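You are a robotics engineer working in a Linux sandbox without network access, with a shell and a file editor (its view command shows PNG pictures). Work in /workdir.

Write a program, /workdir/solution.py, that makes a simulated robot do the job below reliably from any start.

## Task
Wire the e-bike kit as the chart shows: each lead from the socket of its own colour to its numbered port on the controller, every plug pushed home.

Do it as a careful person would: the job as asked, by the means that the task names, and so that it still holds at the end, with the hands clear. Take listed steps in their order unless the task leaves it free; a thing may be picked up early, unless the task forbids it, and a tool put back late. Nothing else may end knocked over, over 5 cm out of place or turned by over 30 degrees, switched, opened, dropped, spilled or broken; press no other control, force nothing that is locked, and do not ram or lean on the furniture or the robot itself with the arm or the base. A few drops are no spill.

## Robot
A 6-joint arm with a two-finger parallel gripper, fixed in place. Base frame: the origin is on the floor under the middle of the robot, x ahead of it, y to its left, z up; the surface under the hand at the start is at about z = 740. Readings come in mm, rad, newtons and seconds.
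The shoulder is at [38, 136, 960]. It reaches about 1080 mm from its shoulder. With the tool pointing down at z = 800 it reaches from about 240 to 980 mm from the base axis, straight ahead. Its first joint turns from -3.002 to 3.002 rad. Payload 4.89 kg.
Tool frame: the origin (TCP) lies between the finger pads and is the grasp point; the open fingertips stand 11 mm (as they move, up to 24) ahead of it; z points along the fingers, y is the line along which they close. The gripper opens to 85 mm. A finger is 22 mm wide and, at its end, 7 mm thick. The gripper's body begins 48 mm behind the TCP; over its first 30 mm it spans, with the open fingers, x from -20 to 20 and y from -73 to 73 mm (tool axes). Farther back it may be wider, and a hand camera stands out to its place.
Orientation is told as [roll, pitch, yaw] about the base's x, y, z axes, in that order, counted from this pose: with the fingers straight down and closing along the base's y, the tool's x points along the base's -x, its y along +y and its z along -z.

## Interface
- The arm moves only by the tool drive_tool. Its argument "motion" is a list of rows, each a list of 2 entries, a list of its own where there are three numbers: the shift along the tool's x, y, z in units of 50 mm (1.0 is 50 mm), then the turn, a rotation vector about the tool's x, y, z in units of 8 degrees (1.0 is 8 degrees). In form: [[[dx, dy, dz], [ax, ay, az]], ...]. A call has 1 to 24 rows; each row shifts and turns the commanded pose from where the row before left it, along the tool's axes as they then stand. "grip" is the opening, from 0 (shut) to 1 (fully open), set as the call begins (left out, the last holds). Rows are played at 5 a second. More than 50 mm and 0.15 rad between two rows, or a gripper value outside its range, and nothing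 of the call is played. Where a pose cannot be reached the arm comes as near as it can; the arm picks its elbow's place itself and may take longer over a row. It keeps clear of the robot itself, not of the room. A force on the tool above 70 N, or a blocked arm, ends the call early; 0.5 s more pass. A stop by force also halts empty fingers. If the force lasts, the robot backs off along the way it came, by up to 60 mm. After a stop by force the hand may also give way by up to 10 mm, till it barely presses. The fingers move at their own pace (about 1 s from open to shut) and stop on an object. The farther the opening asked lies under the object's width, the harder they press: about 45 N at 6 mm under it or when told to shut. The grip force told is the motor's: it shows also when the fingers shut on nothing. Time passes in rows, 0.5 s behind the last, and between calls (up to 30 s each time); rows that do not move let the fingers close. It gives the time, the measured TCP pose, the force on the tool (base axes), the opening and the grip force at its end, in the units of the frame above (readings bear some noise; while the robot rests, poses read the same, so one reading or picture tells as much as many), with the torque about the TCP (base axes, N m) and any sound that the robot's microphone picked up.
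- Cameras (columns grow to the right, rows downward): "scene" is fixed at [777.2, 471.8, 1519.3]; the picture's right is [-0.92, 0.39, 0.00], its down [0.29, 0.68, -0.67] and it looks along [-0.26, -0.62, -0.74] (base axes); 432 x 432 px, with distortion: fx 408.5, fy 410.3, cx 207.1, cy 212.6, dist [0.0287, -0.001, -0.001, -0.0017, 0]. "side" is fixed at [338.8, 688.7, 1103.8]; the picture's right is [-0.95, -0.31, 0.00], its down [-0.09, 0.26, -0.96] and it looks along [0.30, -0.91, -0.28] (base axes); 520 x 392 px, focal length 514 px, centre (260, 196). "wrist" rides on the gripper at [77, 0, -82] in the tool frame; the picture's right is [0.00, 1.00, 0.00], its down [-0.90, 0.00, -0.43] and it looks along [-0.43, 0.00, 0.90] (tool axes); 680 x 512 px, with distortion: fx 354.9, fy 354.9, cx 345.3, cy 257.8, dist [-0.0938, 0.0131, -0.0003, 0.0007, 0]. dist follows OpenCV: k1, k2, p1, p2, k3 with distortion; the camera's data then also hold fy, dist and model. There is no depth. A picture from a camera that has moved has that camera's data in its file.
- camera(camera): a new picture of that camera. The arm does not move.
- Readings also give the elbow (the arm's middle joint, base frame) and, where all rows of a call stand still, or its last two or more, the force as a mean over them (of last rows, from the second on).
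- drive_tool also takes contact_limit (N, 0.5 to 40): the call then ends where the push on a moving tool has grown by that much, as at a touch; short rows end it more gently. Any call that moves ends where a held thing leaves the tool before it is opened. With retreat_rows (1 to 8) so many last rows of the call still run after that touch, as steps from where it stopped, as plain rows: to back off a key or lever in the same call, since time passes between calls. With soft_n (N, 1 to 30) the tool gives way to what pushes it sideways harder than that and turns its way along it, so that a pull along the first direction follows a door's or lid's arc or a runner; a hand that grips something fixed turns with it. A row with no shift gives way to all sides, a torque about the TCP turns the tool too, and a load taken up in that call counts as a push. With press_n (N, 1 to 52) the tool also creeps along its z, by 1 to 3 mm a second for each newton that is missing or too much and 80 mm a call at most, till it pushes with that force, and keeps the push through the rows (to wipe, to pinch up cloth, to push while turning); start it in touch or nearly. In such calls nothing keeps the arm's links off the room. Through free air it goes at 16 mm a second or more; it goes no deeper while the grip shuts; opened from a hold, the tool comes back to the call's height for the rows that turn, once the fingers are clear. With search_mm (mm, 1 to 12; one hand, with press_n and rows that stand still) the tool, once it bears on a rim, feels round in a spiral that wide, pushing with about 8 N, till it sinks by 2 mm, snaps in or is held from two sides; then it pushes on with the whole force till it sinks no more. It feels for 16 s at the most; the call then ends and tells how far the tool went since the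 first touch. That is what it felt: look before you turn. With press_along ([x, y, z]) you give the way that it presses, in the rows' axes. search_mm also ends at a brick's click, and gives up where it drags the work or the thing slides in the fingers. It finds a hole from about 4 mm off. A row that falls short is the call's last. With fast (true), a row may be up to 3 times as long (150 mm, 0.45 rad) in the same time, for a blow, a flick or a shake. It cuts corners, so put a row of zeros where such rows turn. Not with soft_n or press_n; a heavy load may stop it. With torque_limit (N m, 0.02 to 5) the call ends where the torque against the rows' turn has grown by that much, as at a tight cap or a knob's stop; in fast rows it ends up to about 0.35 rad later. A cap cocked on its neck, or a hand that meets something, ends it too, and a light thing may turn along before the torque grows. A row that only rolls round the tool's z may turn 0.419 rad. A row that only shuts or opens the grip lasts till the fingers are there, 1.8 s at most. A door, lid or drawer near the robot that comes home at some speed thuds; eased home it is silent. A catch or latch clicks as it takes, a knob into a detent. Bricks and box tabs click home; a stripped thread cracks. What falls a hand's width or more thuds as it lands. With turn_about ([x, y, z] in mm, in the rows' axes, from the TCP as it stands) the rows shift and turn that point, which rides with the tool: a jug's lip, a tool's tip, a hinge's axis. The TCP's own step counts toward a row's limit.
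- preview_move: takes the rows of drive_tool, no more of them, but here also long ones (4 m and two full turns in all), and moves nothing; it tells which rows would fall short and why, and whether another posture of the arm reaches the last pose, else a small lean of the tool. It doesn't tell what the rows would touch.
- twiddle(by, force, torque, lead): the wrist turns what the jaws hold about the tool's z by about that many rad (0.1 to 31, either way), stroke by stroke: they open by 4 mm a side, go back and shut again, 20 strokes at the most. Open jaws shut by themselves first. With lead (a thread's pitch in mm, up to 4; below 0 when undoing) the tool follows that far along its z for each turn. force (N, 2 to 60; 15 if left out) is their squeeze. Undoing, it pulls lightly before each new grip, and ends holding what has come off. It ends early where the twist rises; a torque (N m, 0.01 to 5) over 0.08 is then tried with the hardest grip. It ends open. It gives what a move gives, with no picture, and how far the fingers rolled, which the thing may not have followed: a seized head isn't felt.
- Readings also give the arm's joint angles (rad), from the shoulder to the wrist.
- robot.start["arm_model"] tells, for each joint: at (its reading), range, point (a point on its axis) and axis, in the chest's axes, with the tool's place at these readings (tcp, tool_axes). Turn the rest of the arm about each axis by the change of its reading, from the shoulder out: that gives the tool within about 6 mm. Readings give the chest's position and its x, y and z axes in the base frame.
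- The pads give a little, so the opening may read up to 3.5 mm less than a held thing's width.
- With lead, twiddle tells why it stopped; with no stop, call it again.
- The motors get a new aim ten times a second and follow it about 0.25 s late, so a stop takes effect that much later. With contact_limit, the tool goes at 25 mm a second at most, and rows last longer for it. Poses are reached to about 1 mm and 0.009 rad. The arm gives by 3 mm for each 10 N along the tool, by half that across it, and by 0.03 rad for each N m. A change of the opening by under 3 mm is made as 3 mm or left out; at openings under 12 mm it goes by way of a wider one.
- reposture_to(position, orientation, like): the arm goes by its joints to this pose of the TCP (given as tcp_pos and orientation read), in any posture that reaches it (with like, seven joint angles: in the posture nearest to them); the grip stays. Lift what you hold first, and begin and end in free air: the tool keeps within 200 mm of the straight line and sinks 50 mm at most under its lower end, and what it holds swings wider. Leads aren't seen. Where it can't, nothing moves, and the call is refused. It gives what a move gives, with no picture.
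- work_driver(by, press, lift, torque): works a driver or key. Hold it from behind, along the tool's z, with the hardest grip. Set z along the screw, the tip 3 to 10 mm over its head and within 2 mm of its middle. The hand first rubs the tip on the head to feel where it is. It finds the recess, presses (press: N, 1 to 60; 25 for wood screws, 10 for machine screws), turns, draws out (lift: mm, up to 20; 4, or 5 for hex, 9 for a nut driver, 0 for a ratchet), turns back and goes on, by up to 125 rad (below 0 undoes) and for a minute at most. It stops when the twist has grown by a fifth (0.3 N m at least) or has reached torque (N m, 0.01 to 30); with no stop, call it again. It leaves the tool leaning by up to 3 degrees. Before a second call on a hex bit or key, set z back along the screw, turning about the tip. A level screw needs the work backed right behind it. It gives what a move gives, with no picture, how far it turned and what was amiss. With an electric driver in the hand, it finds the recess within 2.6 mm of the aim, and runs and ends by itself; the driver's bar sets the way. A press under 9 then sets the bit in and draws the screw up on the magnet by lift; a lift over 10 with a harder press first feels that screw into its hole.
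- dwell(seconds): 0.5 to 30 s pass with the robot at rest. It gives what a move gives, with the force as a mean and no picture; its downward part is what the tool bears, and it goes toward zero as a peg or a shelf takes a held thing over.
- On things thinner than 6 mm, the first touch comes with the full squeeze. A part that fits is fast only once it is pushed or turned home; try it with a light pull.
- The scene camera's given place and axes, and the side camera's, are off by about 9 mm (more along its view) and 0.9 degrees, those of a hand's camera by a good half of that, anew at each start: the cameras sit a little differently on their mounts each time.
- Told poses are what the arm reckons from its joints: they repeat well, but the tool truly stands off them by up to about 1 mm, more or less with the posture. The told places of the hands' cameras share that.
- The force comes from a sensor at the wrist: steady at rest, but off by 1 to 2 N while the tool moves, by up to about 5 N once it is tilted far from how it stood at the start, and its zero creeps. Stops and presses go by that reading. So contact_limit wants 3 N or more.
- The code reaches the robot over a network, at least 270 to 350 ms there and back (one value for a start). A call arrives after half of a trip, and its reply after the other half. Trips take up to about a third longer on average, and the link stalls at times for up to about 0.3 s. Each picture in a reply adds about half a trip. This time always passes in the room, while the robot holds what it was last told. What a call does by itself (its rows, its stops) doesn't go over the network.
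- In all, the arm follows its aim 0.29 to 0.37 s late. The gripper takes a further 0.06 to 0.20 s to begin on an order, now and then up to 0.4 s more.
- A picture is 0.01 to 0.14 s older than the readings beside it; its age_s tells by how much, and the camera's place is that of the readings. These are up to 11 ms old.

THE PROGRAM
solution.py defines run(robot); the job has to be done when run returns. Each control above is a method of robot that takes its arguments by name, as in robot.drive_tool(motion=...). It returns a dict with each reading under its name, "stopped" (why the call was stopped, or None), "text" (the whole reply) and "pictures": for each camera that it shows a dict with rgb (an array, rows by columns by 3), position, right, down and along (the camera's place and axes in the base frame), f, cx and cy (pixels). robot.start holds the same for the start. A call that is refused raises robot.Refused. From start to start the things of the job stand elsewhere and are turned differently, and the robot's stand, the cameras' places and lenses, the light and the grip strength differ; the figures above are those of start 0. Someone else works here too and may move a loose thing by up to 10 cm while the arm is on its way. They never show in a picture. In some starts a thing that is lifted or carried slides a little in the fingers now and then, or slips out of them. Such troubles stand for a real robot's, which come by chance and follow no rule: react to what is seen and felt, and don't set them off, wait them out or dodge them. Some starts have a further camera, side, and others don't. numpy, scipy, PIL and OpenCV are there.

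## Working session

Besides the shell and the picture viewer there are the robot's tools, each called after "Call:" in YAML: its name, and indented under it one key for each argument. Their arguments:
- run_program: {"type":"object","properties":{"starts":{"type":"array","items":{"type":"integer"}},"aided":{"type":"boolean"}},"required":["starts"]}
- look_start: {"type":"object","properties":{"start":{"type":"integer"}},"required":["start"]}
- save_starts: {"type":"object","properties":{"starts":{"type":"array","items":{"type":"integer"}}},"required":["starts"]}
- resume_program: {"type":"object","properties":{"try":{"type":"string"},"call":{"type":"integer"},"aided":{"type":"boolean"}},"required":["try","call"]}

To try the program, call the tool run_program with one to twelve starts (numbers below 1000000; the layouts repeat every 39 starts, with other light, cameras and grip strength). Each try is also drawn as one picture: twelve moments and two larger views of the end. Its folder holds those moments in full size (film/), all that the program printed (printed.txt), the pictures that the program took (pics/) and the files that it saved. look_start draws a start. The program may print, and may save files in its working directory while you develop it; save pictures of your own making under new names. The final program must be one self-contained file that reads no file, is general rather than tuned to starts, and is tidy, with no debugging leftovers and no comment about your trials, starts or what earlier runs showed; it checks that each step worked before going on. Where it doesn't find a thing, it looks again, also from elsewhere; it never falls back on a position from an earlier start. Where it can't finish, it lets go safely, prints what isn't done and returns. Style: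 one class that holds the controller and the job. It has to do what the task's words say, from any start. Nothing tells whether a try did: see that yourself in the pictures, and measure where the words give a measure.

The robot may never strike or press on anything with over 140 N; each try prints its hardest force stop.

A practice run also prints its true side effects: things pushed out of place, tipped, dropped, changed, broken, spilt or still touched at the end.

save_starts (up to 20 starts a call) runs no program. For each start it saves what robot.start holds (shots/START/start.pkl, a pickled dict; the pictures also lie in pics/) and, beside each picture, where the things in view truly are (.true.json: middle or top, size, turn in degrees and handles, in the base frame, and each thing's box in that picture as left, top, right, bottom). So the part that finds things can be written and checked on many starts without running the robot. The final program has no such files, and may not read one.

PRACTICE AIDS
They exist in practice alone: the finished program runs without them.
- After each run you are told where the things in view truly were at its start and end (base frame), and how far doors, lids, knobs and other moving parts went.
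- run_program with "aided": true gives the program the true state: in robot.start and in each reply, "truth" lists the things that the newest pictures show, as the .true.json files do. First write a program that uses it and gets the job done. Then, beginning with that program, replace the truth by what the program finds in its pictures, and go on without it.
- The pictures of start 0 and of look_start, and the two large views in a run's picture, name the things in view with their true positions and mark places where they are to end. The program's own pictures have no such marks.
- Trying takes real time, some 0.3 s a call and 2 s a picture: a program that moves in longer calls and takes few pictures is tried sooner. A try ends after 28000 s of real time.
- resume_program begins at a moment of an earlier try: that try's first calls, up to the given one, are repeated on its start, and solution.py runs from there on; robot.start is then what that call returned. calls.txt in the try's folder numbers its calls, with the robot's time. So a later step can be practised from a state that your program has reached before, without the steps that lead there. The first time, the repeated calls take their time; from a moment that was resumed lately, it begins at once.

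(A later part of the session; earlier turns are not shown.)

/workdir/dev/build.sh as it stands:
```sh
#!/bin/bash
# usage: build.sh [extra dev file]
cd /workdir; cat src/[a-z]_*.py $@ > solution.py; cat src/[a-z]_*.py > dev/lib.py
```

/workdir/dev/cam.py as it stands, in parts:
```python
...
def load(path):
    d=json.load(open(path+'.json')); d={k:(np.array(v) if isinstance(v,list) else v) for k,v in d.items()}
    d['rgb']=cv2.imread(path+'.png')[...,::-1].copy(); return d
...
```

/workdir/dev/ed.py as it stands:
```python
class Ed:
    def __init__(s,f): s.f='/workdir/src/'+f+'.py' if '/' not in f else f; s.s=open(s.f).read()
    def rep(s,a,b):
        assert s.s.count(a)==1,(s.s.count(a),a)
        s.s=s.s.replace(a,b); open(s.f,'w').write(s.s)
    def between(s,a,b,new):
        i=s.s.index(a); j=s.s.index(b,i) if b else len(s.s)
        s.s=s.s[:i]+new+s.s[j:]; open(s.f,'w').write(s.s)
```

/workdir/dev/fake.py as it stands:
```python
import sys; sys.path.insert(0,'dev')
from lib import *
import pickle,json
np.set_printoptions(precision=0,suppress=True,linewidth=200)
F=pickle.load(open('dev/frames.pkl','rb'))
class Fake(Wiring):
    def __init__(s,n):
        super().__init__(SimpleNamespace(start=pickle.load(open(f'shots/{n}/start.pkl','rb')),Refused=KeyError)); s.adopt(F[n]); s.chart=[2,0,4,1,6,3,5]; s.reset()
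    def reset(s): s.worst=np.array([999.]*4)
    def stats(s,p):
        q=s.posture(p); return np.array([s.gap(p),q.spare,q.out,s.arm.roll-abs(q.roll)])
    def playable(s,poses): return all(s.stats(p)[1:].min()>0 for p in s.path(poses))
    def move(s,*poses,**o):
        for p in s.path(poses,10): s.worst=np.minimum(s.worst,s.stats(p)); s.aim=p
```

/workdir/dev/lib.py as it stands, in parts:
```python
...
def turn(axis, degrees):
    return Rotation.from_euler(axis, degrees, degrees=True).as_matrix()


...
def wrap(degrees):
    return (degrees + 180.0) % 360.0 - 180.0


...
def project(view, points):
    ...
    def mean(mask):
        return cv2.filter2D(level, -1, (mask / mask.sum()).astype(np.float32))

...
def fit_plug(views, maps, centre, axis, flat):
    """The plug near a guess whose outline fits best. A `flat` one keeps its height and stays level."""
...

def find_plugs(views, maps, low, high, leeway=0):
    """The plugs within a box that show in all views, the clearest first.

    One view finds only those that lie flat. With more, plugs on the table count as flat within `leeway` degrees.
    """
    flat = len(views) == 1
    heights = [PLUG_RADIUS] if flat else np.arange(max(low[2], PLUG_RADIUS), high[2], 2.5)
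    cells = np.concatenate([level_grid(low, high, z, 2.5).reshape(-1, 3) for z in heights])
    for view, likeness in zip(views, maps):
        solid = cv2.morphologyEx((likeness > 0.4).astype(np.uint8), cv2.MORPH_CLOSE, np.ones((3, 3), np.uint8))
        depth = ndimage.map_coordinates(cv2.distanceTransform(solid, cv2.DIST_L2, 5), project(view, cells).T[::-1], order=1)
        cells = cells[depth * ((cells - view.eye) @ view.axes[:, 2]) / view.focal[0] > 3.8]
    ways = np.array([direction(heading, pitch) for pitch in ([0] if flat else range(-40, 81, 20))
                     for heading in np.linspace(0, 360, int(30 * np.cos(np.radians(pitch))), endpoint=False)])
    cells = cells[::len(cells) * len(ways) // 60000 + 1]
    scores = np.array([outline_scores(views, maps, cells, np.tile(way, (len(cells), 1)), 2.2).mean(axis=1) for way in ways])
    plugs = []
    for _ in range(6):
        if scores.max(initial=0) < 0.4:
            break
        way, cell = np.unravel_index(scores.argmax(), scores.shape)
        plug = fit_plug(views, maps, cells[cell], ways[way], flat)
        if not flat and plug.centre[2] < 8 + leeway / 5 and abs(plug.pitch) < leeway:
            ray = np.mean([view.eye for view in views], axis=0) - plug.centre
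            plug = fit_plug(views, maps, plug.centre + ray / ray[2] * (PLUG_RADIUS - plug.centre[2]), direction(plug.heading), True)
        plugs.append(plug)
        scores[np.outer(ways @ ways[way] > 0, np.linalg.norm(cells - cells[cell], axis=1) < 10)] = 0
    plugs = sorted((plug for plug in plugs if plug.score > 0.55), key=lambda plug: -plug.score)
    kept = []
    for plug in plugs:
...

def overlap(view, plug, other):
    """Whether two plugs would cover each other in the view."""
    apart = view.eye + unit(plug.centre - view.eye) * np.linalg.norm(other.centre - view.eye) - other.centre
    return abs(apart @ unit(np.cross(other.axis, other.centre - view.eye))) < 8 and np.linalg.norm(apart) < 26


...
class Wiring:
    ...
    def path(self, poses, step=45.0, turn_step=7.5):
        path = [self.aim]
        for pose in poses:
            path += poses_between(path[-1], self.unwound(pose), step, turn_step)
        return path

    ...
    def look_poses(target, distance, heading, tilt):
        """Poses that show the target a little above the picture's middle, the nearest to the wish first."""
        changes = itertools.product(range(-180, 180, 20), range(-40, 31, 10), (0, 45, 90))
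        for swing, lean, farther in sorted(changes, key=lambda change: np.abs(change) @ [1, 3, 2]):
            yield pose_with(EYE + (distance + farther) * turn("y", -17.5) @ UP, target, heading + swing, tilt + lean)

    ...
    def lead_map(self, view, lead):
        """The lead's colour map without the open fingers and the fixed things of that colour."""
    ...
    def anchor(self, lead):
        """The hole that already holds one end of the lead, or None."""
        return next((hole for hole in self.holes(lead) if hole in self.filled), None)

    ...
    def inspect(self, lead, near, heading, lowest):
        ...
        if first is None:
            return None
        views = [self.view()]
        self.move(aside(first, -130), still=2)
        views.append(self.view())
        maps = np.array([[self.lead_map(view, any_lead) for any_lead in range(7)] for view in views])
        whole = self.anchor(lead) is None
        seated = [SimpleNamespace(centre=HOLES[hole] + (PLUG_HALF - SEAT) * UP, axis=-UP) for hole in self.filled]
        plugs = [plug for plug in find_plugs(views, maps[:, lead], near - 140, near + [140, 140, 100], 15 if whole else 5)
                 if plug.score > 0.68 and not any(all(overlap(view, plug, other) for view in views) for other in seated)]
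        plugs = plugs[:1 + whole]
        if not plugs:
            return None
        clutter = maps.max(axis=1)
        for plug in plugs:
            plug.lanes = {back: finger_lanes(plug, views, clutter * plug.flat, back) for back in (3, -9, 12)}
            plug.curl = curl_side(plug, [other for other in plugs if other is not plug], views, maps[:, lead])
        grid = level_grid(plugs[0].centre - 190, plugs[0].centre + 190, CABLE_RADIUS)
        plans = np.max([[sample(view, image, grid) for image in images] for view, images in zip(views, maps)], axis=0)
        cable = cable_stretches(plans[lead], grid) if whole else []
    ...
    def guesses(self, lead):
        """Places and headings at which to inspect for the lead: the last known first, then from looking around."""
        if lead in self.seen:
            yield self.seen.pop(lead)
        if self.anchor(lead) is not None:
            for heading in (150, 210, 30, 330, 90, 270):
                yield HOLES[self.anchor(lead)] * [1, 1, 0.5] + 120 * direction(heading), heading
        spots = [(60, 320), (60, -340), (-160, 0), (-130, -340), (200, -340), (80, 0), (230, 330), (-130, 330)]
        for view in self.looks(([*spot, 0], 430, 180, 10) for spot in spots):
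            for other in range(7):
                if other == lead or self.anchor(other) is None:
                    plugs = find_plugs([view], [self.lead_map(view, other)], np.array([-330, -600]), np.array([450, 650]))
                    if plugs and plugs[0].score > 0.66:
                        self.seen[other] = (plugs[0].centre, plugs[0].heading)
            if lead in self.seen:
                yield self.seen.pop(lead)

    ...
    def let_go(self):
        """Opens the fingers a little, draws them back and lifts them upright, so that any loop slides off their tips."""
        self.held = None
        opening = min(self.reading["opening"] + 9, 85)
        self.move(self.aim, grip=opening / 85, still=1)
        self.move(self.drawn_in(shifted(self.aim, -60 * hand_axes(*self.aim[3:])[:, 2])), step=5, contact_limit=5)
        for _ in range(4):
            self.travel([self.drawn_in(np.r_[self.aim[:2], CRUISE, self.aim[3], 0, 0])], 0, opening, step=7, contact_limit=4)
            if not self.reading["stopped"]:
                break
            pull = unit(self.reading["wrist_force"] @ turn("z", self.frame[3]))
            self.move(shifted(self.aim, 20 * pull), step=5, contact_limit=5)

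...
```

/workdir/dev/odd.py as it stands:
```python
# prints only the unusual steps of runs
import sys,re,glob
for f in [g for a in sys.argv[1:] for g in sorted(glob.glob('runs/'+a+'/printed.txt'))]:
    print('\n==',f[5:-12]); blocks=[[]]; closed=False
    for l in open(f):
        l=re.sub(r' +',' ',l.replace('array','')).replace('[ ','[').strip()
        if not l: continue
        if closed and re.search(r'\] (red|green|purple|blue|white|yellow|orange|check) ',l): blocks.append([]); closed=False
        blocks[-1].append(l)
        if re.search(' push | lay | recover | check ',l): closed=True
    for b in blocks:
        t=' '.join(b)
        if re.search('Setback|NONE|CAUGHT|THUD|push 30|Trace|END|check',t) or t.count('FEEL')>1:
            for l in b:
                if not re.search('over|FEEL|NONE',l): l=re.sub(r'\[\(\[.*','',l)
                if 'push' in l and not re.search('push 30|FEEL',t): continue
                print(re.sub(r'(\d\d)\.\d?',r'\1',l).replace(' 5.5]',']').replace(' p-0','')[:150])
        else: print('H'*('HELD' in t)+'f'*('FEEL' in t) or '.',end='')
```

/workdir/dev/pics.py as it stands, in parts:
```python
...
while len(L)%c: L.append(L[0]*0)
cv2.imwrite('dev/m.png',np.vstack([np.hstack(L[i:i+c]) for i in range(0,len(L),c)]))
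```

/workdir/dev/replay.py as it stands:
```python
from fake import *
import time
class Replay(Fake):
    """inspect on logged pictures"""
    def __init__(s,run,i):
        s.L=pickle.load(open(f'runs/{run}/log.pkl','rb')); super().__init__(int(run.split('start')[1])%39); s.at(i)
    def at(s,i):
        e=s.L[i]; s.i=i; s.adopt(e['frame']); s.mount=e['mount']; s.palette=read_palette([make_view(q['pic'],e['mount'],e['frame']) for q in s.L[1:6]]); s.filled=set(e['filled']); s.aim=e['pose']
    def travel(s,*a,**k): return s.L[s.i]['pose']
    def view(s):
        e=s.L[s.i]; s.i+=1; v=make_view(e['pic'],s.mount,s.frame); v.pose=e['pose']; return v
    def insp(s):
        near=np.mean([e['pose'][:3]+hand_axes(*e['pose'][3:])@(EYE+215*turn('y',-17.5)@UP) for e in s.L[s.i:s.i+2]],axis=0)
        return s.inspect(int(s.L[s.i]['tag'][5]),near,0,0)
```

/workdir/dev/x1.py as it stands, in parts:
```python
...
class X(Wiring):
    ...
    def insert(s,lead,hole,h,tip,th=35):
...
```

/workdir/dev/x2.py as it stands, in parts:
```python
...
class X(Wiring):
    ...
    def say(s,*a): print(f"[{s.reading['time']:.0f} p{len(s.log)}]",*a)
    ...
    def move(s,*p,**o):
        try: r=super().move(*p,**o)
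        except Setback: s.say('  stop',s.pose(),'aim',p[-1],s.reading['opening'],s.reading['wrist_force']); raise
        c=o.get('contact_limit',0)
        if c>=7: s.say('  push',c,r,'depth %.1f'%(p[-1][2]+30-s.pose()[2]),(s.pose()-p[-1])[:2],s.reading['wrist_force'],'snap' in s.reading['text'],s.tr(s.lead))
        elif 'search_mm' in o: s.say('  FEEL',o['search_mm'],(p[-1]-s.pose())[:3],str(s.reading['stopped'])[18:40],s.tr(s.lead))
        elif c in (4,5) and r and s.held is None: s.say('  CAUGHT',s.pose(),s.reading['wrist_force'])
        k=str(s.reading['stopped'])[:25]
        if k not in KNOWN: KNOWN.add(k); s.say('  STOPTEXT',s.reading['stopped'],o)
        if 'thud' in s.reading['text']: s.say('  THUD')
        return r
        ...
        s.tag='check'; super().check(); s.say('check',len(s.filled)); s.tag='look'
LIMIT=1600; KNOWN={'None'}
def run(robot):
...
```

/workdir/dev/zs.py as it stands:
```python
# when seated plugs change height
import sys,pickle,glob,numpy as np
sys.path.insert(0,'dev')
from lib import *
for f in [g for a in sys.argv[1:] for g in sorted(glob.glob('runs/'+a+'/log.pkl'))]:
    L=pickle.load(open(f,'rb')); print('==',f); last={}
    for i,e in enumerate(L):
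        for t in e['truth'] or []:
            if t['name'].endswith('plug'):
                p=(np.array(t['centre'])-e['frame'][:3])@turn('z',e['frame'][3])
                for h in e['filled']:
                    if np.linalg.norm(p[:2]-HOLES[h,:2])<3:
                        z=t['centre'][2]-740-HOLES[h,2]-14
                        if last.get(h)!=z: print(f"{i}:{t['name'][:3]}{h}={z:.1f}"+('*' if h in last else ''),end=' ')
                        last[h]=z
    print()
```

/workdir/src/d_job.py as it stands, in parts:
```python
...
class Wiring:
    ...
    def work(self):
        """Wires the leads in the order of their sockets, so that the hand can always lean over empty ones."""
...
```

Call:
run_program:
  starts: [1001,2345,5170,7777,12012,30303,45678,91234]
  aided: true

```text
start 1001: the program ran to its end; ended at 891 s after 388 calls; force stops 0; side effects: none; picture: runs/019_start1001/film.png
truly, at the start (base frame, mm): red lead middle [583.0, -440.0, 743.0]; red plug middle [606.0, -346.0, 746.0], turned -26.0 degrees; red plug middle [642.0, -364.0, 746.0], turned -26.0 degrees; green lead middle [740.0, 295.0, 743.0]; green plug middle [732.0, 198.0, 746.0], turned 8.0 degrees; green plug middle [772.0, 203.0, 746.0], turned 8.0 degrees; purple lead middle [865.0, -419.0, 743.0]; purple plug middle [826.0, -330.0, 746.0], turned 13.0 degrees; purple plug middle [865.0, -322.0, 746.0], turned 13.0 degrees; blue lead middle [533.0, 137.0, 743.0]; blue plug middle [563.0, 45.0, 746.0], turned 30.0 degrees; blue plug middle [597.0, 64.0, 746.0], turned 30.0 degrees; white lead middle [946.0, 273.0, 743.0]; white plug middle [969.0, 178.0, 746.0], turned 27.0 degrees; white plug middle [1005.0, 196.0, 746.0], turned 27.0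 degrees; yellow lead middle [835.0, 256.0, 743.0]
truly, at the end (base frame, mm): red lead middle [718.0, 46.0, 847.0]; red plug middle [792.0, 76.0, 788.0], turned 140.0 degrees; red plug middle [687.0, -48.0, 800.0], turned -10.0 degrees; green lead middle [751.0, 52.0, 873.0]; green plug middle [687.0, 16.0, 800.0], turned 170.0 degrees; green plug middle [792.0, 24.0, 788.0], turned -75.0 degrees; purple lead middle [732.0, -29.0, 850.0]; purple plug middle [792.0, -28.0, 788.0], turned 125.0 degrees; purple plug middle [687.0, -112.0, 800.0], turned -11.0 degrees; blue lead middle [773.0, -20.0, 847.0]; blue plug middle [687.0, -16.0, 800.0], turned 171.0 degrees; blue plug middle [792.0, -80.0, 788.0], turned -101.0 degrees; white lead middle [731.0, -118.0, 841.0]; white plug middle [792.0, -132.0, 788.0], turned -92.0 degrees; white plug middle [687.0, -176.0, 800.0], turned -169.0 degrees; yellow lead middle [770.0, -108.0, 864.0]

start 2345: the program ran to its end; ended at 1173 s after 512 calls; force stops 0; side effects: none; picture: runs/019_start2345/film.png
truly, at the start (base frame, mm): red lead middle [584.0, -581.0, 744.0]; red plug middle [523.0, -506.0, 746.0], turned 26.0 degrees; red plug middle [557.0, -487.0, 746.0], turned 16.0 degrees; green lead middle [658.0, 104.0, 743.0]; green plug middle [682.0, 10.0, 746.0], turned 27.0 degrees; green plug middle [718.0, 27.0, 746.0], turned 27.0 degrees; purple lead middle [850.0, -600.0, 743.0]; blue lead middle [506.0, 65.0, 743.0]; blue plug middle [519.0, -31.0, 746.0], turned 21.0 degrees; blue plug middle [557.0, -17.0, 746.0], turned 21.0 degrees; white lead middle [898.0, 191.0, 744.0]; white plug middle [843.0, 110.0, 746.0], turned -111.0 degrees; white plug middle [885.0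, 93.0, 746.0], turned -17.0 degrees; yellow lead middle [852.0, 103.0, 743.0]; yellow plug middle [816.0, 13.0, 746.0], turned -9.0 degrees; yellow plug middle [855.0, 6.0, 746.0], turned -8.0 degrees
truly, at the end (base frame, mm): red lead middle [669.0, -104.0, 847.0]; red plug middle [742.0, -74.0, 788.0], turned 126.0 degrees; red plug middle [637.0, -198.0, 800.0], turned -9.0 degrees; green lead middle [701.0, -95.0, 870.0]; green plug middle [637.0, -134.0, 800.0], turned 171.0 degrees; green plug middle [742.0, -126.0, 788.0], turned -75.0 degrees; purple lead middle [678.0, -180.0, 849.0]; purple plug middle [742.0, -178.0, 788.0], turned 142.0 degrees; purple plug middle [637.0, -262.0, 800.0], turned -9.0 degrees; blue lead middle [712.0, -171.0, 871.0]; blue plug middle [637.0, -166.0, 800.0], turned 171.0 degrees; blue plug middle [742.0, -229.0, 788.0], turned -73.0 degrees; white lead middle [683.0, -266.0, 847.0]; white plug middle [742.0, -281.0, 788.0], turned -117.0 degrees; white plug middle [637.0, -326.0, 800.0], turned -168.0 degrees; yellow lead middle [718.0, -258.0, 861.0]

start 5170: the program ran to its end; ended at 880 s after 384 calls; force stops 0; side effects: none; picture: runs/019_start5170/film.png
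truly, at the start (base frame, mm): red lead middle [451.0, -525.0, 743.0]; red plug middle [466.0, -428.0, 746.0], turned -21.0 degrees; red plug middle [504.0, -443.0, 746.0], turned -21.0 degrees; green lead middle [653.0, 147.0, 743.0]; green plug middle [631.0, 52.0, 746.0], turned -1.0 degrees; green plug middle [671.0, 51.0, 746.0], turned -1.0 degrees; purple lead middle [792.0, -537.0, 743.0]; purple plug middle [790.0, -440.0, 746.0], turned -10.0 degrees; purple plug middle [829.0, -447.0, 746.0], turned -10.0 degrees; blue lead middle [521.0, 150.0, 743.0]; blue plug middle [548.0, 56.0, 746.0], turned 29.0 degrees; blue plug middle [583.0, 75.0, 746.0], turned 29.0 degrees; white lead middle [898.0, 163.0, 743.0]; white plug middle [823.0, 100.0, 746.0], turned -37.0 degrees; white plug middle [855.0, 76.0, 746.0], turned -37.0 degrees; yellow lead middle [730.0, 227.0, 743.0]
truly, at the end (base frame, mm): red lead middle [619.0, -54.0, 848.0]; red plug middle [692.0, -24.0, 788.0], turned 124.0 degrees; red plug middle [587.0, -148.0, 800.0], turned -10.0 degrees; green lead middle [650.0, -47.0, 873.0]; green plug middle [587.0, -84.0, 800.0], turned 171.0 degrees; green plug middle [692.0, -76.0, 788.0], turned -69.0 degrees; purple lead middle [633.0, -130.0, 851.0]; purple plug middle [692.0, -128.0, 788.0], turned 125.0 degrees; purple plug middle [587.0, -212.0, 800.0], turned -9.0 degrees; blue lead middle [672.0, -116.0, 853.0]; blue plug middle [587.0, -116.0, 800.0], turned 171.0 degrees; blue plug middle [692.0, -180.0, 788.0], turned -99.0 degrees; white lead middle [631.0, -218.0, 842.0]; white plug middle [692.0, -232.0, 788.0], turned -88.0 degrees; white plug middle [587.0, -276.0, 800.0], turned -168.0 degrees; yellow lead middle [671.0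, -206.0, 861.0]

start 7777: the program ran to its end; ended at 888 s after 386 calls; force stops 0; side effects: none; picture: runs/019_start7777/film.png
truly, at the start (base frame, mm): red lead middle [446.0, -388.0, 743.0]; red plug middle [384.0, -312.0, 746.0], turned 28.0 degrees; red plug middle [420.0, -294.0, 746.0], turned 28.0 degrees; green lead middle [576.0, 240.0, 743.0]; green plug middle [578.0, 143.0, 746.0], turned 14.0 degrees; green plug middle [617.0, 152.0, 746.0], turned 14.0 degrees; purple lead middle [699.0, -468.0, 743.0]; purple plug middle [664.0, -377.0, 746.0], turned 10.0 degrees; purple plug middle [704.0, -370.0, 746.0], turned 10.0 degrees; blue lead middle [371.0, 116.0, 743.0]; blue plug middle [408.0, 26.0, 746.0], turned 36.0 degrees; blue plug middle [441.0, 49.0, 746.0], turned 36.0 degrees; white lead middle [797.0, 252.0, 743.0]; white plug middle [757.0, 164.0, 746.0], turned -12.0 degrees; white plug middle [796.0, 155.0, 746.0], turned -12.0 degrees; yellow lead middle [725.0, 200.0, 743.0]
truly, at the end (base frame, mm): red lead middle [570.0, -5.0, 850.0]; red plug middle [642.0, 26.0, 788.0], turned 124.0 degrees; red plug middle [537.0, -98.0, 800.0], turned -9.0 degrees; green lead middle [599.0, 3.0, 873.0]; green plug middle [537.0, -34.0, 800.0], turned 172.0 degrees; green plug middle [642.0, -25.0, 788.0], turned -68.0 degrees; purple lead middle [582.0, -81.0, 853.0]; purple plug middle [642.0, -78.0, 788.0], turned 127.0 degrees; purple plug middle [537.0, -162.0, 800.0], turned -10.0 degrees; blue lead middle [615.0, -68.0, 865.0]; blue plug middle [537.0, -66.0, 800.0], turned 172.0 degrees; blue plug middle [642.0, -130.0, 788.0], turned -67.0 degrees; white lead middle [582.0, -170.0, 842.0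]; white plug middle [642.0, -183.0, 789.0], turned -78.0 degrees; white plug middle [537.0, -226.0, 800.0], turned -169.0 degrees; yellow lead middle [619.0, -157.0, 863.0]

start 12012: the program ran to its end; ended at 924 s after 404 calls; force stops 0; side effects: none; picture: runs/019_start12012/film.png
truly, at the start (base frame, mm): red lead middle [392.0, -414.0, 743.0]; red plug middle [387.0, -317.0, 746.0], turned -8.0 degrees; red plug middle [426.0, -323.0, 746.0], turned -8.0 degrees; green lead middle [617.0, 155.0, 743.0]; green plug middle [589.0, 62.0, 746.0], turned -4.0 degrees; green plug middle [629.0, 59.0, 746.0], turned -4.0 degrees; purple lead middle [681.0, -532.0, 743.0]; purple plug middle [669.0, -436.0, 746.0], turned -4.0 degrees; purple plug middle [708.0, -439.0, 746.0], turned -4.0 degrees; blue lead middle [425.0, 48.0, 743.0]; blue plug middle [408.0, -47.0, 746.0], turned 2.0 degrees; blue plug middle [448.0, -46.0, 746.0], turned 2.0 degrees; white lead middle [771.0, 188.0, 743.0]; white plug middle [749.0, 93.0, 746.0], turned -1.0 degrees; white plug middle [789.0, 92.0, 746.0], turned -1.0 degrees; yellow lead middle [671.0, 217.0, 743.0]
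truly, at the end (base frame, mm): red lead middle [570.0, -55.0, 846.0]; red plug middle [642.0, -24.0, 788.0], turned 126.0 degrees; red plug middle [537.0, -148.0, 800.0], turned -10.0 degrees; green lead middle [600.0, -49.0, 874.0]; green plug middle [537.0, -84.0, 800.0], turned 170.0 degrees; green plug middle [642.0, -76.0, 788.0], turned -72.0 degrees; purple lead middle [579.0, -138.0, 850.0]; purple plug middle [642.0, -128.0, 788.0], turned 124.0 degrees; purple plug middle [537.0, -212.0, 800.0], turned -9.0 degrees; blue lead middle [593.0, -158.0, 833.0]; blue plug middle [537.0, -116.0, 800.0], turned 171.0 degrees; blue plug middle [642.0, -179.0, 788.0], turned -100.0 degrees; white lead middle [582.0, -218.0, 844.0]; white plug middle [642.0, -232.0, 788.0], turned -95.0 degrees; white plug middle [537.0, -276.0, 800.0], turned -168.0 degrees; yellow lead middle [618.0, -212.0, 868.0]

start 30303: the program ran to its end; ended at 948 s after 402 calls; force stops 0; side effects: none; picture: runs/019_start30303/film.png
truly, at the start (base frame, mm): red lead middle [392.0, -414.0, 743.0]; red plug middle [387.0, -316.0, 746.0], turned -8.0 degrees; red plug middle [427.0, -323.0, 746.0], turned -8.0 degrees; green lead middle [616.0, 155.0, 743.0]; green plug middle [589.0, 62.0, 746.0], turned -4.0 degrees; green plug middle [629.0, 59.0, 746.0], turned -4.0 degrees; purple lead middle [681.0, -532.0, 743.0]; purple plug middle [669.0, -436.0, 746.0], turned -4.0 degrees; purple plug middle [709.0, -439.0, 746.0], turned -4.0 degrees; blue lead middle [425.0, 48.0, 743.0]; blue plug middle [408.0, -47.0, 746.0], turned 2.0 degrees; blue plug middle [448.0, -46.0, 746.0], turned 2.0 degrees; white lead middle [771.0, 188.0, 743.0]; white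 plug middle [749.0, 93.0, 746.0], turned -1.0 degrees; white plug middle [789.0, 92.0, 746.0], turned -1.0 degrees; yellow lead middle [671.0, 217.0, 743.0]
truly, at the end (base frame, mm): red lead middle [568.0, -54.0, 847.0]; red plug middle [642.0, -24.0, 788.0], turned 124.0 degrees; red plug middle [537.0, -148.0, 800.0], turned -9.0 degrees; green lead middle [601.0, -49.0, 873.0]; green plug middle [537.0, -84.0, 800.0], turned 171.0 degrees; green plug middle [642.0, -76.0, 788.0], turned -76.0 degrees; purple lead middle [582.0, -129.0, 849.0]; purple plug middle [642.0, -128.0, 788.0], turned 128.0 degrees; purple plug middle [537.0, -212.0, 800.0], turned -9.0 degrees; blue lead middle [621.0, -116.0, 845.0]; blue plug middle [537.0, -116.0, 800.0], turned 171.0 degrees; blue plug middle [642.0, -180.0, 788.0], turned -100.0 degrees; white lead middle [581.0, -218.0, 841.0]; white plug middle [642.0, -231.0, 788.0], turned -91.0 degrees; white plug middle [537.0, -276.0, 800.0], turned -168.0 degrees; yellow lead middle [620.0, -207.0, 862.0]

start 45678: the program ran to its end; ended at 971 s after 415 calls; force stops 0; side effects: none; picture: runs/019_start45678/film.png
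truly, at the start (base frame, mm): red lead middle [582.0, -538.0, 743.0]; red plug middle [523.0, -460.0, 746.0], turned 26.0 degrees; red plug middle [559.0, -443.0, 746.0], turned 27.0 degrees; green lead middle [667.0, 196.0, 743.0]; green plug middle [636.0, 104.0, 746.0], turned -6.0 degrees; green plug middle [676.0, 100.0, 746.0], turned -6.0 degrees; purple lead middle [713.0, -535.0, 743.0]; purple plug middle [727.0, -437.0, 746.0], turned -16.0 degrees; purple plug middle [756.0, -452.0, 746.0], turned -13.0 degrees; blue lead middle [568.0, 184.0, 743.0]; blue plug middle [547.0, 89.0, 746.0], turned 1.0 degrees; blue plug middle [587.0, 89.0, 746.0], turned 1.0 degrees; white lead middle [849.0, 149.0, 743.0]; white plug middle [791.0, 72.0, 746.0], turned -25.0 degrees; white plug middle [827.0, 55.0, 746.0], turned -25.0 degrees; yellow lead middle [733.0, 185.0, 743.0]
truly, at the end (base frame, mm): red lead middle [619.0, -54.0, 848.0]; red plug middle [692.0, -24.0, 788.0], turned 122.0 degrees; red plug middle [587.0, -148.0, 800.0], turned -9.0 degrees; green lead middle [651.0, -49.0, 873.0]; green plug middle [587.0, -84.0, 800.0], turned 170.0 degrees; green plug middle [692.0, -76.0, 788.0], turned -75.0 degrees; purple lead middle [632.0, -130.0, 850.0]; purple plug middle [692.0, -128.0, 788.0], turned 126.0 degrees; purple plug middle [587.0, -212.0, 800.0], turned -10.0 degrees; blue lead middle [671.0, -117.0, 845.0]; blue plug middle [587.0, -116.0, 800.0], turned 171.0 degrees; blue plug middle [692.0, -180.0, 788.0], turned -100.0 degrees; white lead middle [631.0, -218.0, 842.0]; white plug middle [692.0, -232.0, 788.0], turned -83.0 degrees; white plug middle [587.0, -276.0, 800.0], turned -169.0 degrees; yellow lead middle [671.0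, -208.0, 863.0]

start 91234: the program ran to its end; ended at 1100 s after 463 calls; force stops 0; side effects: none; picture: runs/019_start91234/film.png
truly, at the start (base frame, mm): red lead middle [704.0, -464.0, 743.0]; red plug middle [650.0, -383.0, 746.0], turned 22.0 degrees; red plug middle [687.0, -368.0, 746.0], turned 22.0 degrees; green lead middle [802.0, 201.0, 743.0]; green plug middle [781.0, 106.0, 746.0], turned -1.0 degrees; green plug middle [820.0, 105.0, 746.0], turned 0.0 degrees; purple lead middle [827.0, -559.0, 743.0]; purple plug middle [809.0, -464.0, 746.0], turned 5.0 degrees; purple plug middle [849.0, -465.0, 746.0], turned 3.0 degrees; blue lead middle [592.0, 118.0, 743.0]; blue plug middle [576.0, 22.0, 746.0], turned 3.0 degrees; blue plug middle [616.0, 24.0, 746.0], turned 3.0 degrees; white lead middle [988.0, 236.0, 743.0]; white plug middle [948.0, 147.0, 746.0], turned -12.0 degrees; white plug middle [987.0, 138.0, 746.0], turned -12.0 degrees; yellow lead middle [881.0, 227.0, 743.0]
truly, at the end (base frame, mm): red lead middle [769.0, -4.0, 847.0]; red plug middle [842.0, 26.0, 788.0], turned 123.0 degrees; red plug middle [737.0, -98.0, 800.0], turned -10.0 degrees; green lead middle [801.0, 2.0, 871.0]; green plug middle [737.0, -34.0, 800.0], turned 170.0 degrees; green plug middle [842.0, -26.0, 788.0], turned -76.0 degrees; purple lead middle [782.0, -80.0, 850.0]; purple plug middle [842.0, -78.0, 788.0], turned 126.0 degrees; purple plug middle [737.0, -162.0, 800.0], turned -10.0 degrees; blue lead middle [821.0, -67.0, 848.0]; blue plug middle [737.0, -66.0, 800.0], turned 171.0 degrees; blue plug middle [842.0, -131.0, 788.0], turned -99.0 degrees; white lead middle [782.0, -168.0, 841.0];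 white plug middle [842.0, -182.0, 788.0], turned -106.0 degrees; white plug middle [737.0, -226.0, 800.0], turned -170.0 degrees; yellow lead middle [818.0, -162.0, 867.0]
```

```bash
cd /workdir; python3 dev/odd.py '019_*' | grep -v -E 'All seven|END 14'; python3 dev/zs.py '019_*' | grep -o -E '[^ ]*\*|[^ ]*=[2-9]\.0' | tr '\n' ' '; cat runs/019*/printed.txt | grep STOPTEXT | cut -d' ' -f3- | sort | uniq -c | cut -c1-330 | head; cat runs/019*/printed.txt | grep -E 'push (26|30)|FEEL' | cut -c1-150
```

```text
== 019_start1001
.............[829 p50] orange [-111 22 11] h-175 p26 s0.99 c1 0
[844 p50] held [-106 23 80 185 21 0. ] [14 0. 36] 42 11 c -1
[855 p51] over 13 260
[876 p51] CAUGHT [96 -209 230 259 0.5 0.2] [-0.2, 0.0, -0.3]
[876 p51] STOPTEXT stopped in row 20: the force on the tool changed by as much as was asked; the commanded pose now lies on the row's line, as far alo
[890 p54] check 14

== 019_start12012
..............[923 p60] check 14

== 019_start2345
H[122 p15] red [-86 -261] h116 s0.99 c1 [-117 -276] h115 s0.99 c-1 19 
[134 p15] STOPTEXT stopped in row 13: the force on the tool changed by as much as was asked; the commanded pose now lies on the row's line, as far alo
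[138 p15] held [-80 -272 73 116 46 0. ] [11 0. 39] 43 11 c 1
[152 p16] over 2 170 [([-117, -38, 11], 65), ([0, 33, 78], 4)]
[158 p16] STOPTEXT stopped in row 14: the force on the tool changed by as much as was asked; the commanded pose now lies on the row's line, as far alo
[161 p16] STOPTEXT stopped in row 11: the force on the tool changed by as much as was asked; the commanded pose now lies on the row's line, as far alo
[171 p16] CAUGHT [-58 42 212 170 -6.1 0. ] [-0.7, 0.0, 1.0]
[171 p16] STOPTEXT stopped in row 18: the force on the tool changed by as much as was asked; the commanded pose now lies on the row's line, as far alo
...H....H[708 p43] white [-120 -138] h-50 s0.86 c1 [-92 -116] h-60 s0.80 c-1 21 
[734 p43] held [-98 -105 73 300 46 -0.1] [10 0. 39 ] 43 11 c -1
[747 p44] over 6 190 [([-125, -25, 10], 66), ([1, -95, 78], 1)]
[767 p44] CAUGHT [-57 -105 229 189 0.5 -0.2] [-0.4, -0.4, 0.0]
[767 p44] STOPTEXT stopped in row 20: the force on the tool changed by as much as was asked; the commanded pose now lies on the row's line, as far alo
.H..H..[1173 p68] check 14

== 019_start30303
......[417 p29] blue [-88 136] h-89 s0.92 c-1 [-130 131 16] h-76 p51 s0.90 c1 19 
Setback: the fingers missed the plug.
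[434 p30] recover [-131 133 35 284 0. 0.1] 0.0
......[820 p50] orange [67 -282] h84 s0.98 c1 [28 -278] h83 s0.98 c-1 19
[836 p50] held [27 -287 75 82 40 -0.1] [12 0. 36] 50 11 c -1
[856 p51] over 5 190
[877 p51] CAUGHT [-63 -75 230 189 0.3 -0.2] [0.5, 0.2, 0.1]
[877 p51] STOPTEXT stopped in row 20: the force on the tool changed by as much as was asked; the commanded pose now lies on the row's line, as far alo
.[947 p57] check 14

== 019_start45678
H..............[971 p60] check 14

== 019_start5170
..............[879 p54] check 14

== 019_start7777
.........f....[888 p54] check 14

== 019_start91234
[41 p7] [737 -129 739 0. ] [-1.9 1. -6.5] [2 0 4 1 6 3 5]
[63 p11] red [-49 -239] h112 s1.00 c1 [-86 -253] h112 s1.00 c-1 19 
[76 p11] STOPTEXT stopped in row 13: the force on the tool changed by as much as was asked; the commanded pose now lies on the row's line, as far alon
[80 p11] held [-50 -244 74 111 47 -0. ] [11 0. 39] 43 11 c 1
[96 p12] over 2 170 [([-116, -43, 12], 64), ([0, 31, 78], 1)]
[102 p12] STOPTEXT stopped in row 12: the force on the tool changed by as much as was asked; the commanded pose now lies on the row's line, as far alo
[105 p12] STOPTEXT stopped in row 11: the force on the tool changed by as much as was asked; the commanded pose now lies on the row's line, as far alo
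[107 p12] STOPTEXT stopped in row 8: the force on the tool changed by as much as was asked; the commanded pose now lies on the row's line, as far alon
[118 p12] CAUGHT [-57 42 205 170 -8.3 -0. ] [1.4, -0.6, -0.4]
[118 p12] STOPTEXT stopped in row 15: the force on the tool changed by as much as was asked; the commanded pose now lies on the row's line, as far alo
...HH..[549 p35] blue [-121 154] h-88 s0.98 c-1 [-161 153] h-88 s0.97 c1 21 
[566 p35] held [-161 168 72 272 55 0.4] [8.7 0. 42] 34 11 c 1
[585 p36] over 1 170 [([-1, 64, 77], 1), ([-161, -12, 11], 68)]
[603 p36] CAUGHT [-49 72 187 170 -13 0.3] [0.8, -0.6, -0.3]
.H......[1099 p64] check 14
      7   STOPTEXT stopped in row 10: the force on the tool changed by as much as was asked; the commanded pose now lies on the row's line, as far along as the tool got {'step': 1.6, 'contact_limit': 21}
      2   STOPTEXT stopped in row 11: the force on the tool changed by as much as was asked; the commanded pose now lies on the row's line, as far along as the tool got {'step': 1.6, 'contact_limit': 16}
      6   STOPTEXT stopped in row 11: the force on the tool changed by as much as was asked; the commanded pose now lies on the row's line, as far along as the tool got {'step': 1.6, 'contact_limit': 21}
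      2   STOPTEXT stopped in row 12: the force on the tool changed by as much as was asked; the commanded pose now lies on the row's line, as far along as the tool got {'step': 1.5, 'contact_limit': 3.5}
      6   STOPTEXT stopped in row 12: the force on the tool changed by as much as was asked; the commanded pose now lies on the row's line, as far along as the tool got {'step': 1.6, 'contact_limit': 16}
      6   STOPTEXT stopped in row 13: the force on the tool changed by as much as was asked; the commanded pose now lies on the row's line, as far along as the tool got {'step': 1.5, 'contact_limit': 3.5}
      2   STOPTEXT stopped in row 13: the force on the tool changed by as much as was asked; the commanded pose now lies on the row's line, as far along as the tool got {'step': 1.6, 'contact_limit': 16}
      3   STOPTEXT stopped in row 14: the force on the tool changed by as much as was asked; the commanded pose now lies on the row's line, as far along as the tool got {'step': 1.5, 'contact_limit': 3.5}
      4   STOPTEXT stopped in row 14: the force on the tool changed by as much as was asked; the commanded pose now lies on the row's line, as far along as the tool got {'step': 1.6, 'contact_limit': 16}
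      3   STOPTEXT stopped in row 15: the force on the tool changed by as much as was asked; the commanded pose now lies on the row's line, as far along as the tool got {'step': 1.6, 'contact_limit': 16}
[626 p39]   FEEL 2.5 [-0.5  5.7  5.7]  [([105, -54, 52], 5), ([-1, -95, 59], 1)]
```

```bash
cd /workdir && cat > dev/t_map.py <<'E'
from replay import *
R=[]
for a in sys.argv[1:]:
    run,i=a.split(':'); i=int(i); w=Replay(run,i); lead=int(w.L[i]['tag'][5]); S=w.insp(); w.at(i); V=[w.view(),w.view()]
    print(a,[(p.centre,int(p.heading),int(p.pitch),round(float(p.score),2)) for p in S.plugs] if S else None)
    c=S.plugs[0].centre; row=[]
    for v in V:
        u=project(v,c); m=(np.repeat(w.lead_map(v,lead)[...,None],3,2)*255).astype(np.uint8)
        for im in (v.rgb[...,::-1],m):
            z=cv2.resize(cv2.getRectSubPix(np.ascontiguousarray(im),(200,200),tuple(map(float,u))),None,fx=2,fy=2)
            for p in S.plugs:
                q=((project(v,p.centre+np.outer([-24,24],p.axis))-u+100)*2).astype(int); cv2.line(z,tuple(q[0]),tuple(q[1]),(0,0,255),1)
            row.append(z)
    R.append(np.hstack(row))
cv2.imwrite('dev/m.png',np.vstack(R))
E
python3 dev/t_map.py 019_start30303:27 015_start23:35
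```

```text
019_start30303:27 [(array([-89., 136.,   6.]), -88, 0, 0.92), (array([-131.,  132.,   16.]), -76, 49, 0.9)]
015_start23:35 [(array([278., 264.,   6.]), -65, 0, 0.88), (array([309., 282.,  11.]), -94, -28, 0.77)]
```

View /workdir/dev/m.png

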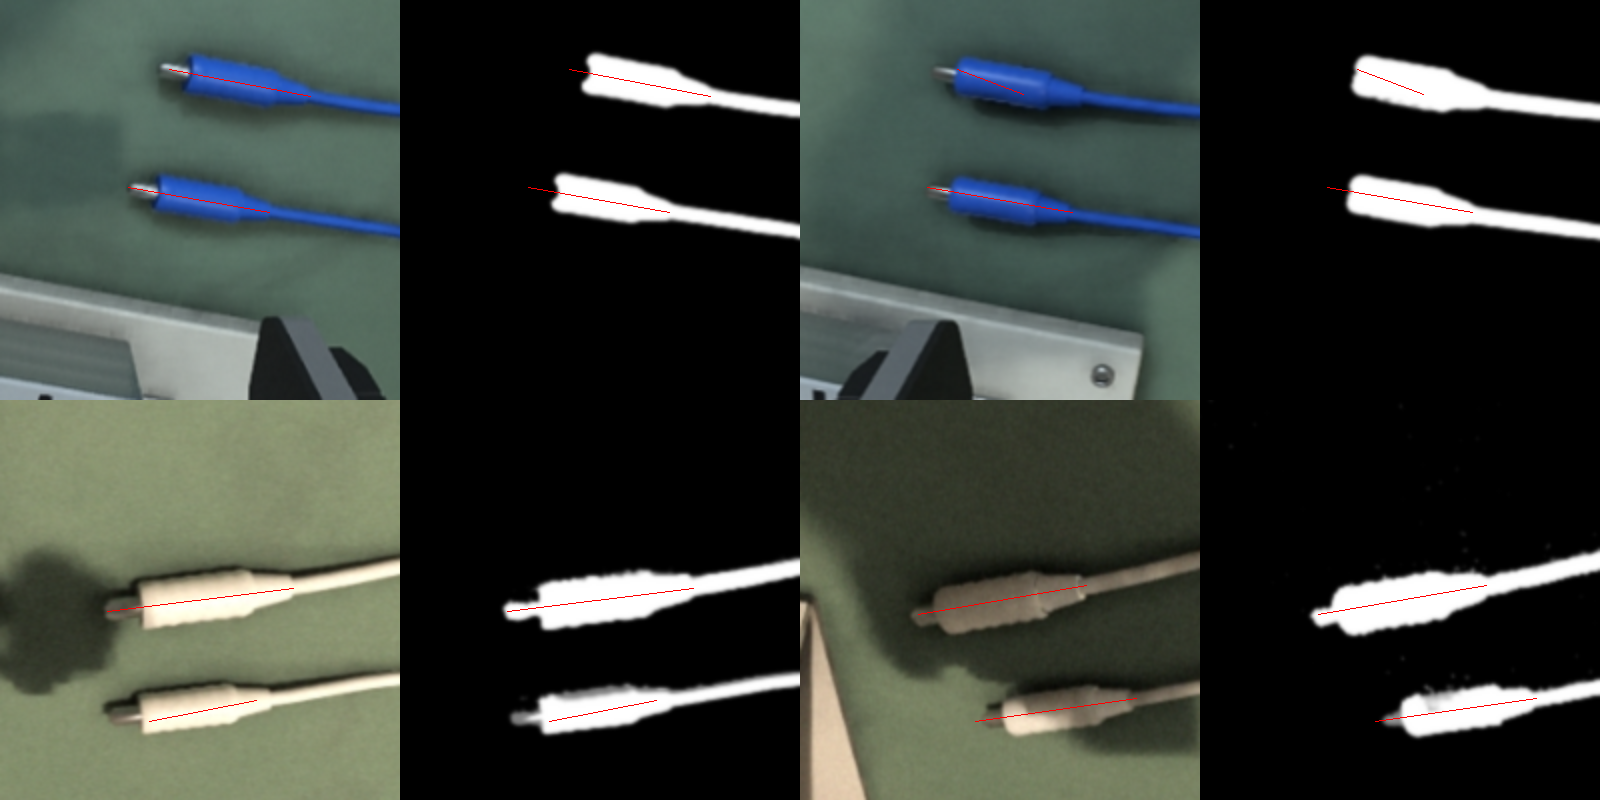

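```bash
cd /workdir && cp -r src dev/src_019 && cat > /tmp/e.py <<'E'
import sys; sys.path.insert(0,'dev')
from ed import Ed
e=Ed('b_see')
e.between('def find_plugs(','    heights =','''def find_plugs(views, maps, low, high, flat):
    """Plugs within a box that show in all views, the clearest first. Unless `flat` on the table, they need two views."""
''')
e.between('        plug = fit_plug(views, maps, cells[cell], ways[way], flat)','def overlap(','''        plugs.append(fit_plug(views, maps, cells[cell], ways[way], flat))
        scores[np.outer(ways @ ways[way] > 0, np.linalg.norm(cells - cells[cell], axis=1) < 10)] = 0
    return sorted((plug for plug in plugs if plug.score > 0.67), key=lambda plug: -plug.score)


''')
e=Ed('d_job')
e.between('''        plugs = [plug for plug in find_plugs(views, maps[:, lead]''','''        if not plugs:''','''        found = [plug for flat in (True, False) for plug in find_plugs(views, maps[:, lead], near - 140, near + [140, 140, 100], flat)]
        plugs = []
        for plug in sorted(found, key=lambda plug: -plug.score - 0.06 * (whole and plug.flat)):
            if not (len(plugs) > whole or any(overlap(view, plug, better) for better in plugs for view in views)
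                    or any(all(overlap(view, plug, other) for view in views) for other in seated)):
                plugs.append(plug)
''')
e.rep('''np.array([-330, -600]), np.array([450, 650]))
                    if plugs and plugs[0].score > 0.66:''','''(-330, -600), (450, 650), flat=True)
                    if plugs:''')
e.rep('''key=lambda change: np.abs(change) @ [1, 3, 2]):''','''key=lambda c: np.abs([*c, wrap(2 * c[0])]) @ [0.3, 3, 2, 0.35]):''')
e.rep("step=7, contact_limit=4)","step=7, contact_limit=5)")
e=Ed('dev/x2.py')
e.rep("k=str(s.reading['stopped'])[:25]","k=str(s.reading['stopped']).split(': ')[-1][:30]")
e.rep("KNOWN={'None'}","KNOWN={'None','the force on the tool changed '}")
E
python3 /tmp/e.py; dev/build.sh dev/x2.py
cat > dev/t_all.py <<'E'
# re-inspect logged pictures, compare with truth
from replay import *
import glob
N='red green purple blue white yellow orange'.split()
for f in [g for a in sys.argv[1:] for g in sorted(glob.glob('runs/'+a))]:
    w=Replay(f[5:],8); I=[i for i,e in enumerate(w.L) if e['tag'].startswith('insp')][::2]; print(f,end=' '); E=[]
    for i in I:
        w.at(i); lead=int(w.L[i]['tag'][5]); S=w.insp(); fr=w.frame
        T=[(np.array(t['centre'])-[*fr[:2],740])@turn('z',fr[3]) for t in w.L[i+1]['truth'] or [] if t['name']==N[lead]+' plug']
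        if not S: print(f'[{i} NONE]',end=''); continue
        whole=w.anchor(lead) is None
        if whole and (len(S.plugs)<2 or not all(p.flat for p in S.plugs)) or not whole and S.plugs[0].flat: print(f'[{i} odd]',[(p.centre,round(p.pitch),round(float(p.score),2)) for p in S.plugs],end='')
        for p in S.plugs:
            if T:
                d=min(np.linalg.norm(p.centre-t) for t in T); E.append(d)
                if d>3: print(f'[{i} {N[lead]} {d:.0f}]',end='')
    print(' mean err %.1f'%np.mean(E))
E
python3 dev/t_all.py 019_start30303 019_start2345 > /tmp/a & python3 dev/t_all.py 015_start23 018_start20; wait; cat /tmp/a
```

```text
runs/015_start23 [40 odd] [(array([-191.,  -15.,    6.]), 0, 0.87), (array([-91.,  -6.,   8.]), 8, 0.88)][42 odd] [(array([-190.,  -15.,    6.]), 0, 0.87), (array([-91.,  -5.,   8.]), 8, 0.88)][51 odd] [(array([184., 308.,   6.]), 0, 0.94), (array([159., 304.,   8.]), -8, 0.87)][54 odd] [(array([188., 309.,   6.]), 0, 0.9), (array([159., 304.,   8.]), -8, 0.85)] mean err 1.1
runs/018_start20 [23 NONE][37 odd] [(array([   8., -327.,    6.]), 0, 0.78)][41 odd] [(array([  25., -363.,   12.]), 5, 1.0), (array([  10., -326.,    6.]), 0, 0.89)] mean err 1.4
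runs/019_start30303 [27 odd] [(array([-90., 137.,   9.]), 1, 0.98), (array([-129.,  135.,    9.]), 0, 0.97)][27 blue 4][27 blue 4] mean err 1.5
runs/019_start2345 [49 yellow 92][57 odd] [(array([ -38., -303.,    6.]), 0, 0.97)] mean err 4.6
```

```bash
cd /workdir && sed -i 's/0.06 \* (whole and plug.flat)/0.12 * (whole and plug.flat)/' src/d_job.py && dev/build.sh dev/x2.py && python3 dev/t_map.py 019_start30303:27 015_start23:40 015_start23:51 018_start20:41
cat > dev/x4.py <<'E'

# drops on purpose: (lead, n-th hole, n-th move within carry, fraction of that move)
PLANS=[[(0,0,0,.25),(1,0,1,.6),(2,1,0,.15),(3,1,0,.55),(5,0,1,.95),(6,1,0,.95)],
       [(0,1,0,.8),(1,0,0,.6),(2,0,1,.8),(3,0,1,.2),(4,1,0,.4),(5,1,0,.75)],
       [(0,0,1,.9),(1,1,0,.95),(3,0,0,.9),(4,0,1,.7),(5,1,0,.3),(6,0,1,.85)],
       [(1,1,0,.45),(2,1,0,.7),(3,0,1,.9),(4,1,0,.9),(5,0,0,.5),(6,1,0,.6)]]
class Y(X):
    plan=None; count=None
    def carry(s,lead,hole):
        if s.plan is None: s.plan=list(PLANS[int(round((s.frame[0]-537)/50))%4])
        s.count=0; s.now=(lead,int(hole>6))
        try: return super().carry(lead,hole)
        finally: s.count=None
    def move(s,*p,**o):
        if s.count is not None:
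            d=[q for q in s.plan if q[:3]==(*s.now,s.count)]; s.count+=1
            if d:
                s.plan.remove(d[0]); P=s.path(p,o['step'])[1:]; k=max(int(len(P)*d[0][3]),1)
                super().move(*P[:k],step=45); super().move(*P[k:k+2],grip=.3,still=3); super().move(s.aim,grip=0)
                s.say('DROP',d[0],s.aim,s.reading['opening']); p=P[k+2:] or [P[-1]]; o=dict(o,step=45)
        return super().move(*p,**o)
X0=X; LIMIT=2200
def run(robot):
    np.set_printoptions(precision=1,suppress=True,linewidth=250)
    s=Y(robot)
    try: s.work()
    except Exception: print('Trace',traceback.format_exc(limit=-2)[-400:] if s.reading['time']<LIMIT else 'LIMIT')
    s.say('END',len(s.filled)); pickle.dump(s.log,open('log.pkl','wb')); print(' '*3000)
E
dev/build.sh dev/x2.py dev/x4.py; python3 -c "
import pickle,numpy as np
F=pickle.load(open('dev/frames.pkl','rb'))
print({n:int(round((F[n][0]-537)/50)) for n in range(39)})"
```

```text
019_start30303:27 [(array([-89., 136.,   6.]), -88, 0, 0.92), (array([-129.,  135.,    6.]), -88, 0, 0.89)]
015_start23:40 [(array([-191.,  -15.,    6.]), 106, 0, 0.87), (array([-91.,  -6.,   8.]), 80, 8, 0.88)]
015_start23:51 [(array([184., 308.,   6.]), -82, 0, 0.94), (array([159., 305.,   6.]), -76, 0, 0.8)]
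018_start20:41 [(array([  10., -326.,    6.]), 34, 0, 0.89), (array([  25., -363.,   12.]), 29, 4, 1.0)]
{0: 0, 1: 1, 2: 2, 3: 1, 4: 0, 5: 2, 6: 1, 7: 1, 8: 1, 9: 1, 10: 0, 11: 2, 12: 0, 13: 4, 14: 2, 15: 1, 16: 0, 17: 3, 18: 2, 19: 4, 20: 2, 21: 1, 22: 1, 23: 4, 24: 1, 25: 3, 26: 3, 27: 2, 28: 4, 29: 2, 30: 4, 31: 3, 32: 3, 33: 1, 34: 1, 35: 2, 36: 2, 37: 2, 38: 1}
```

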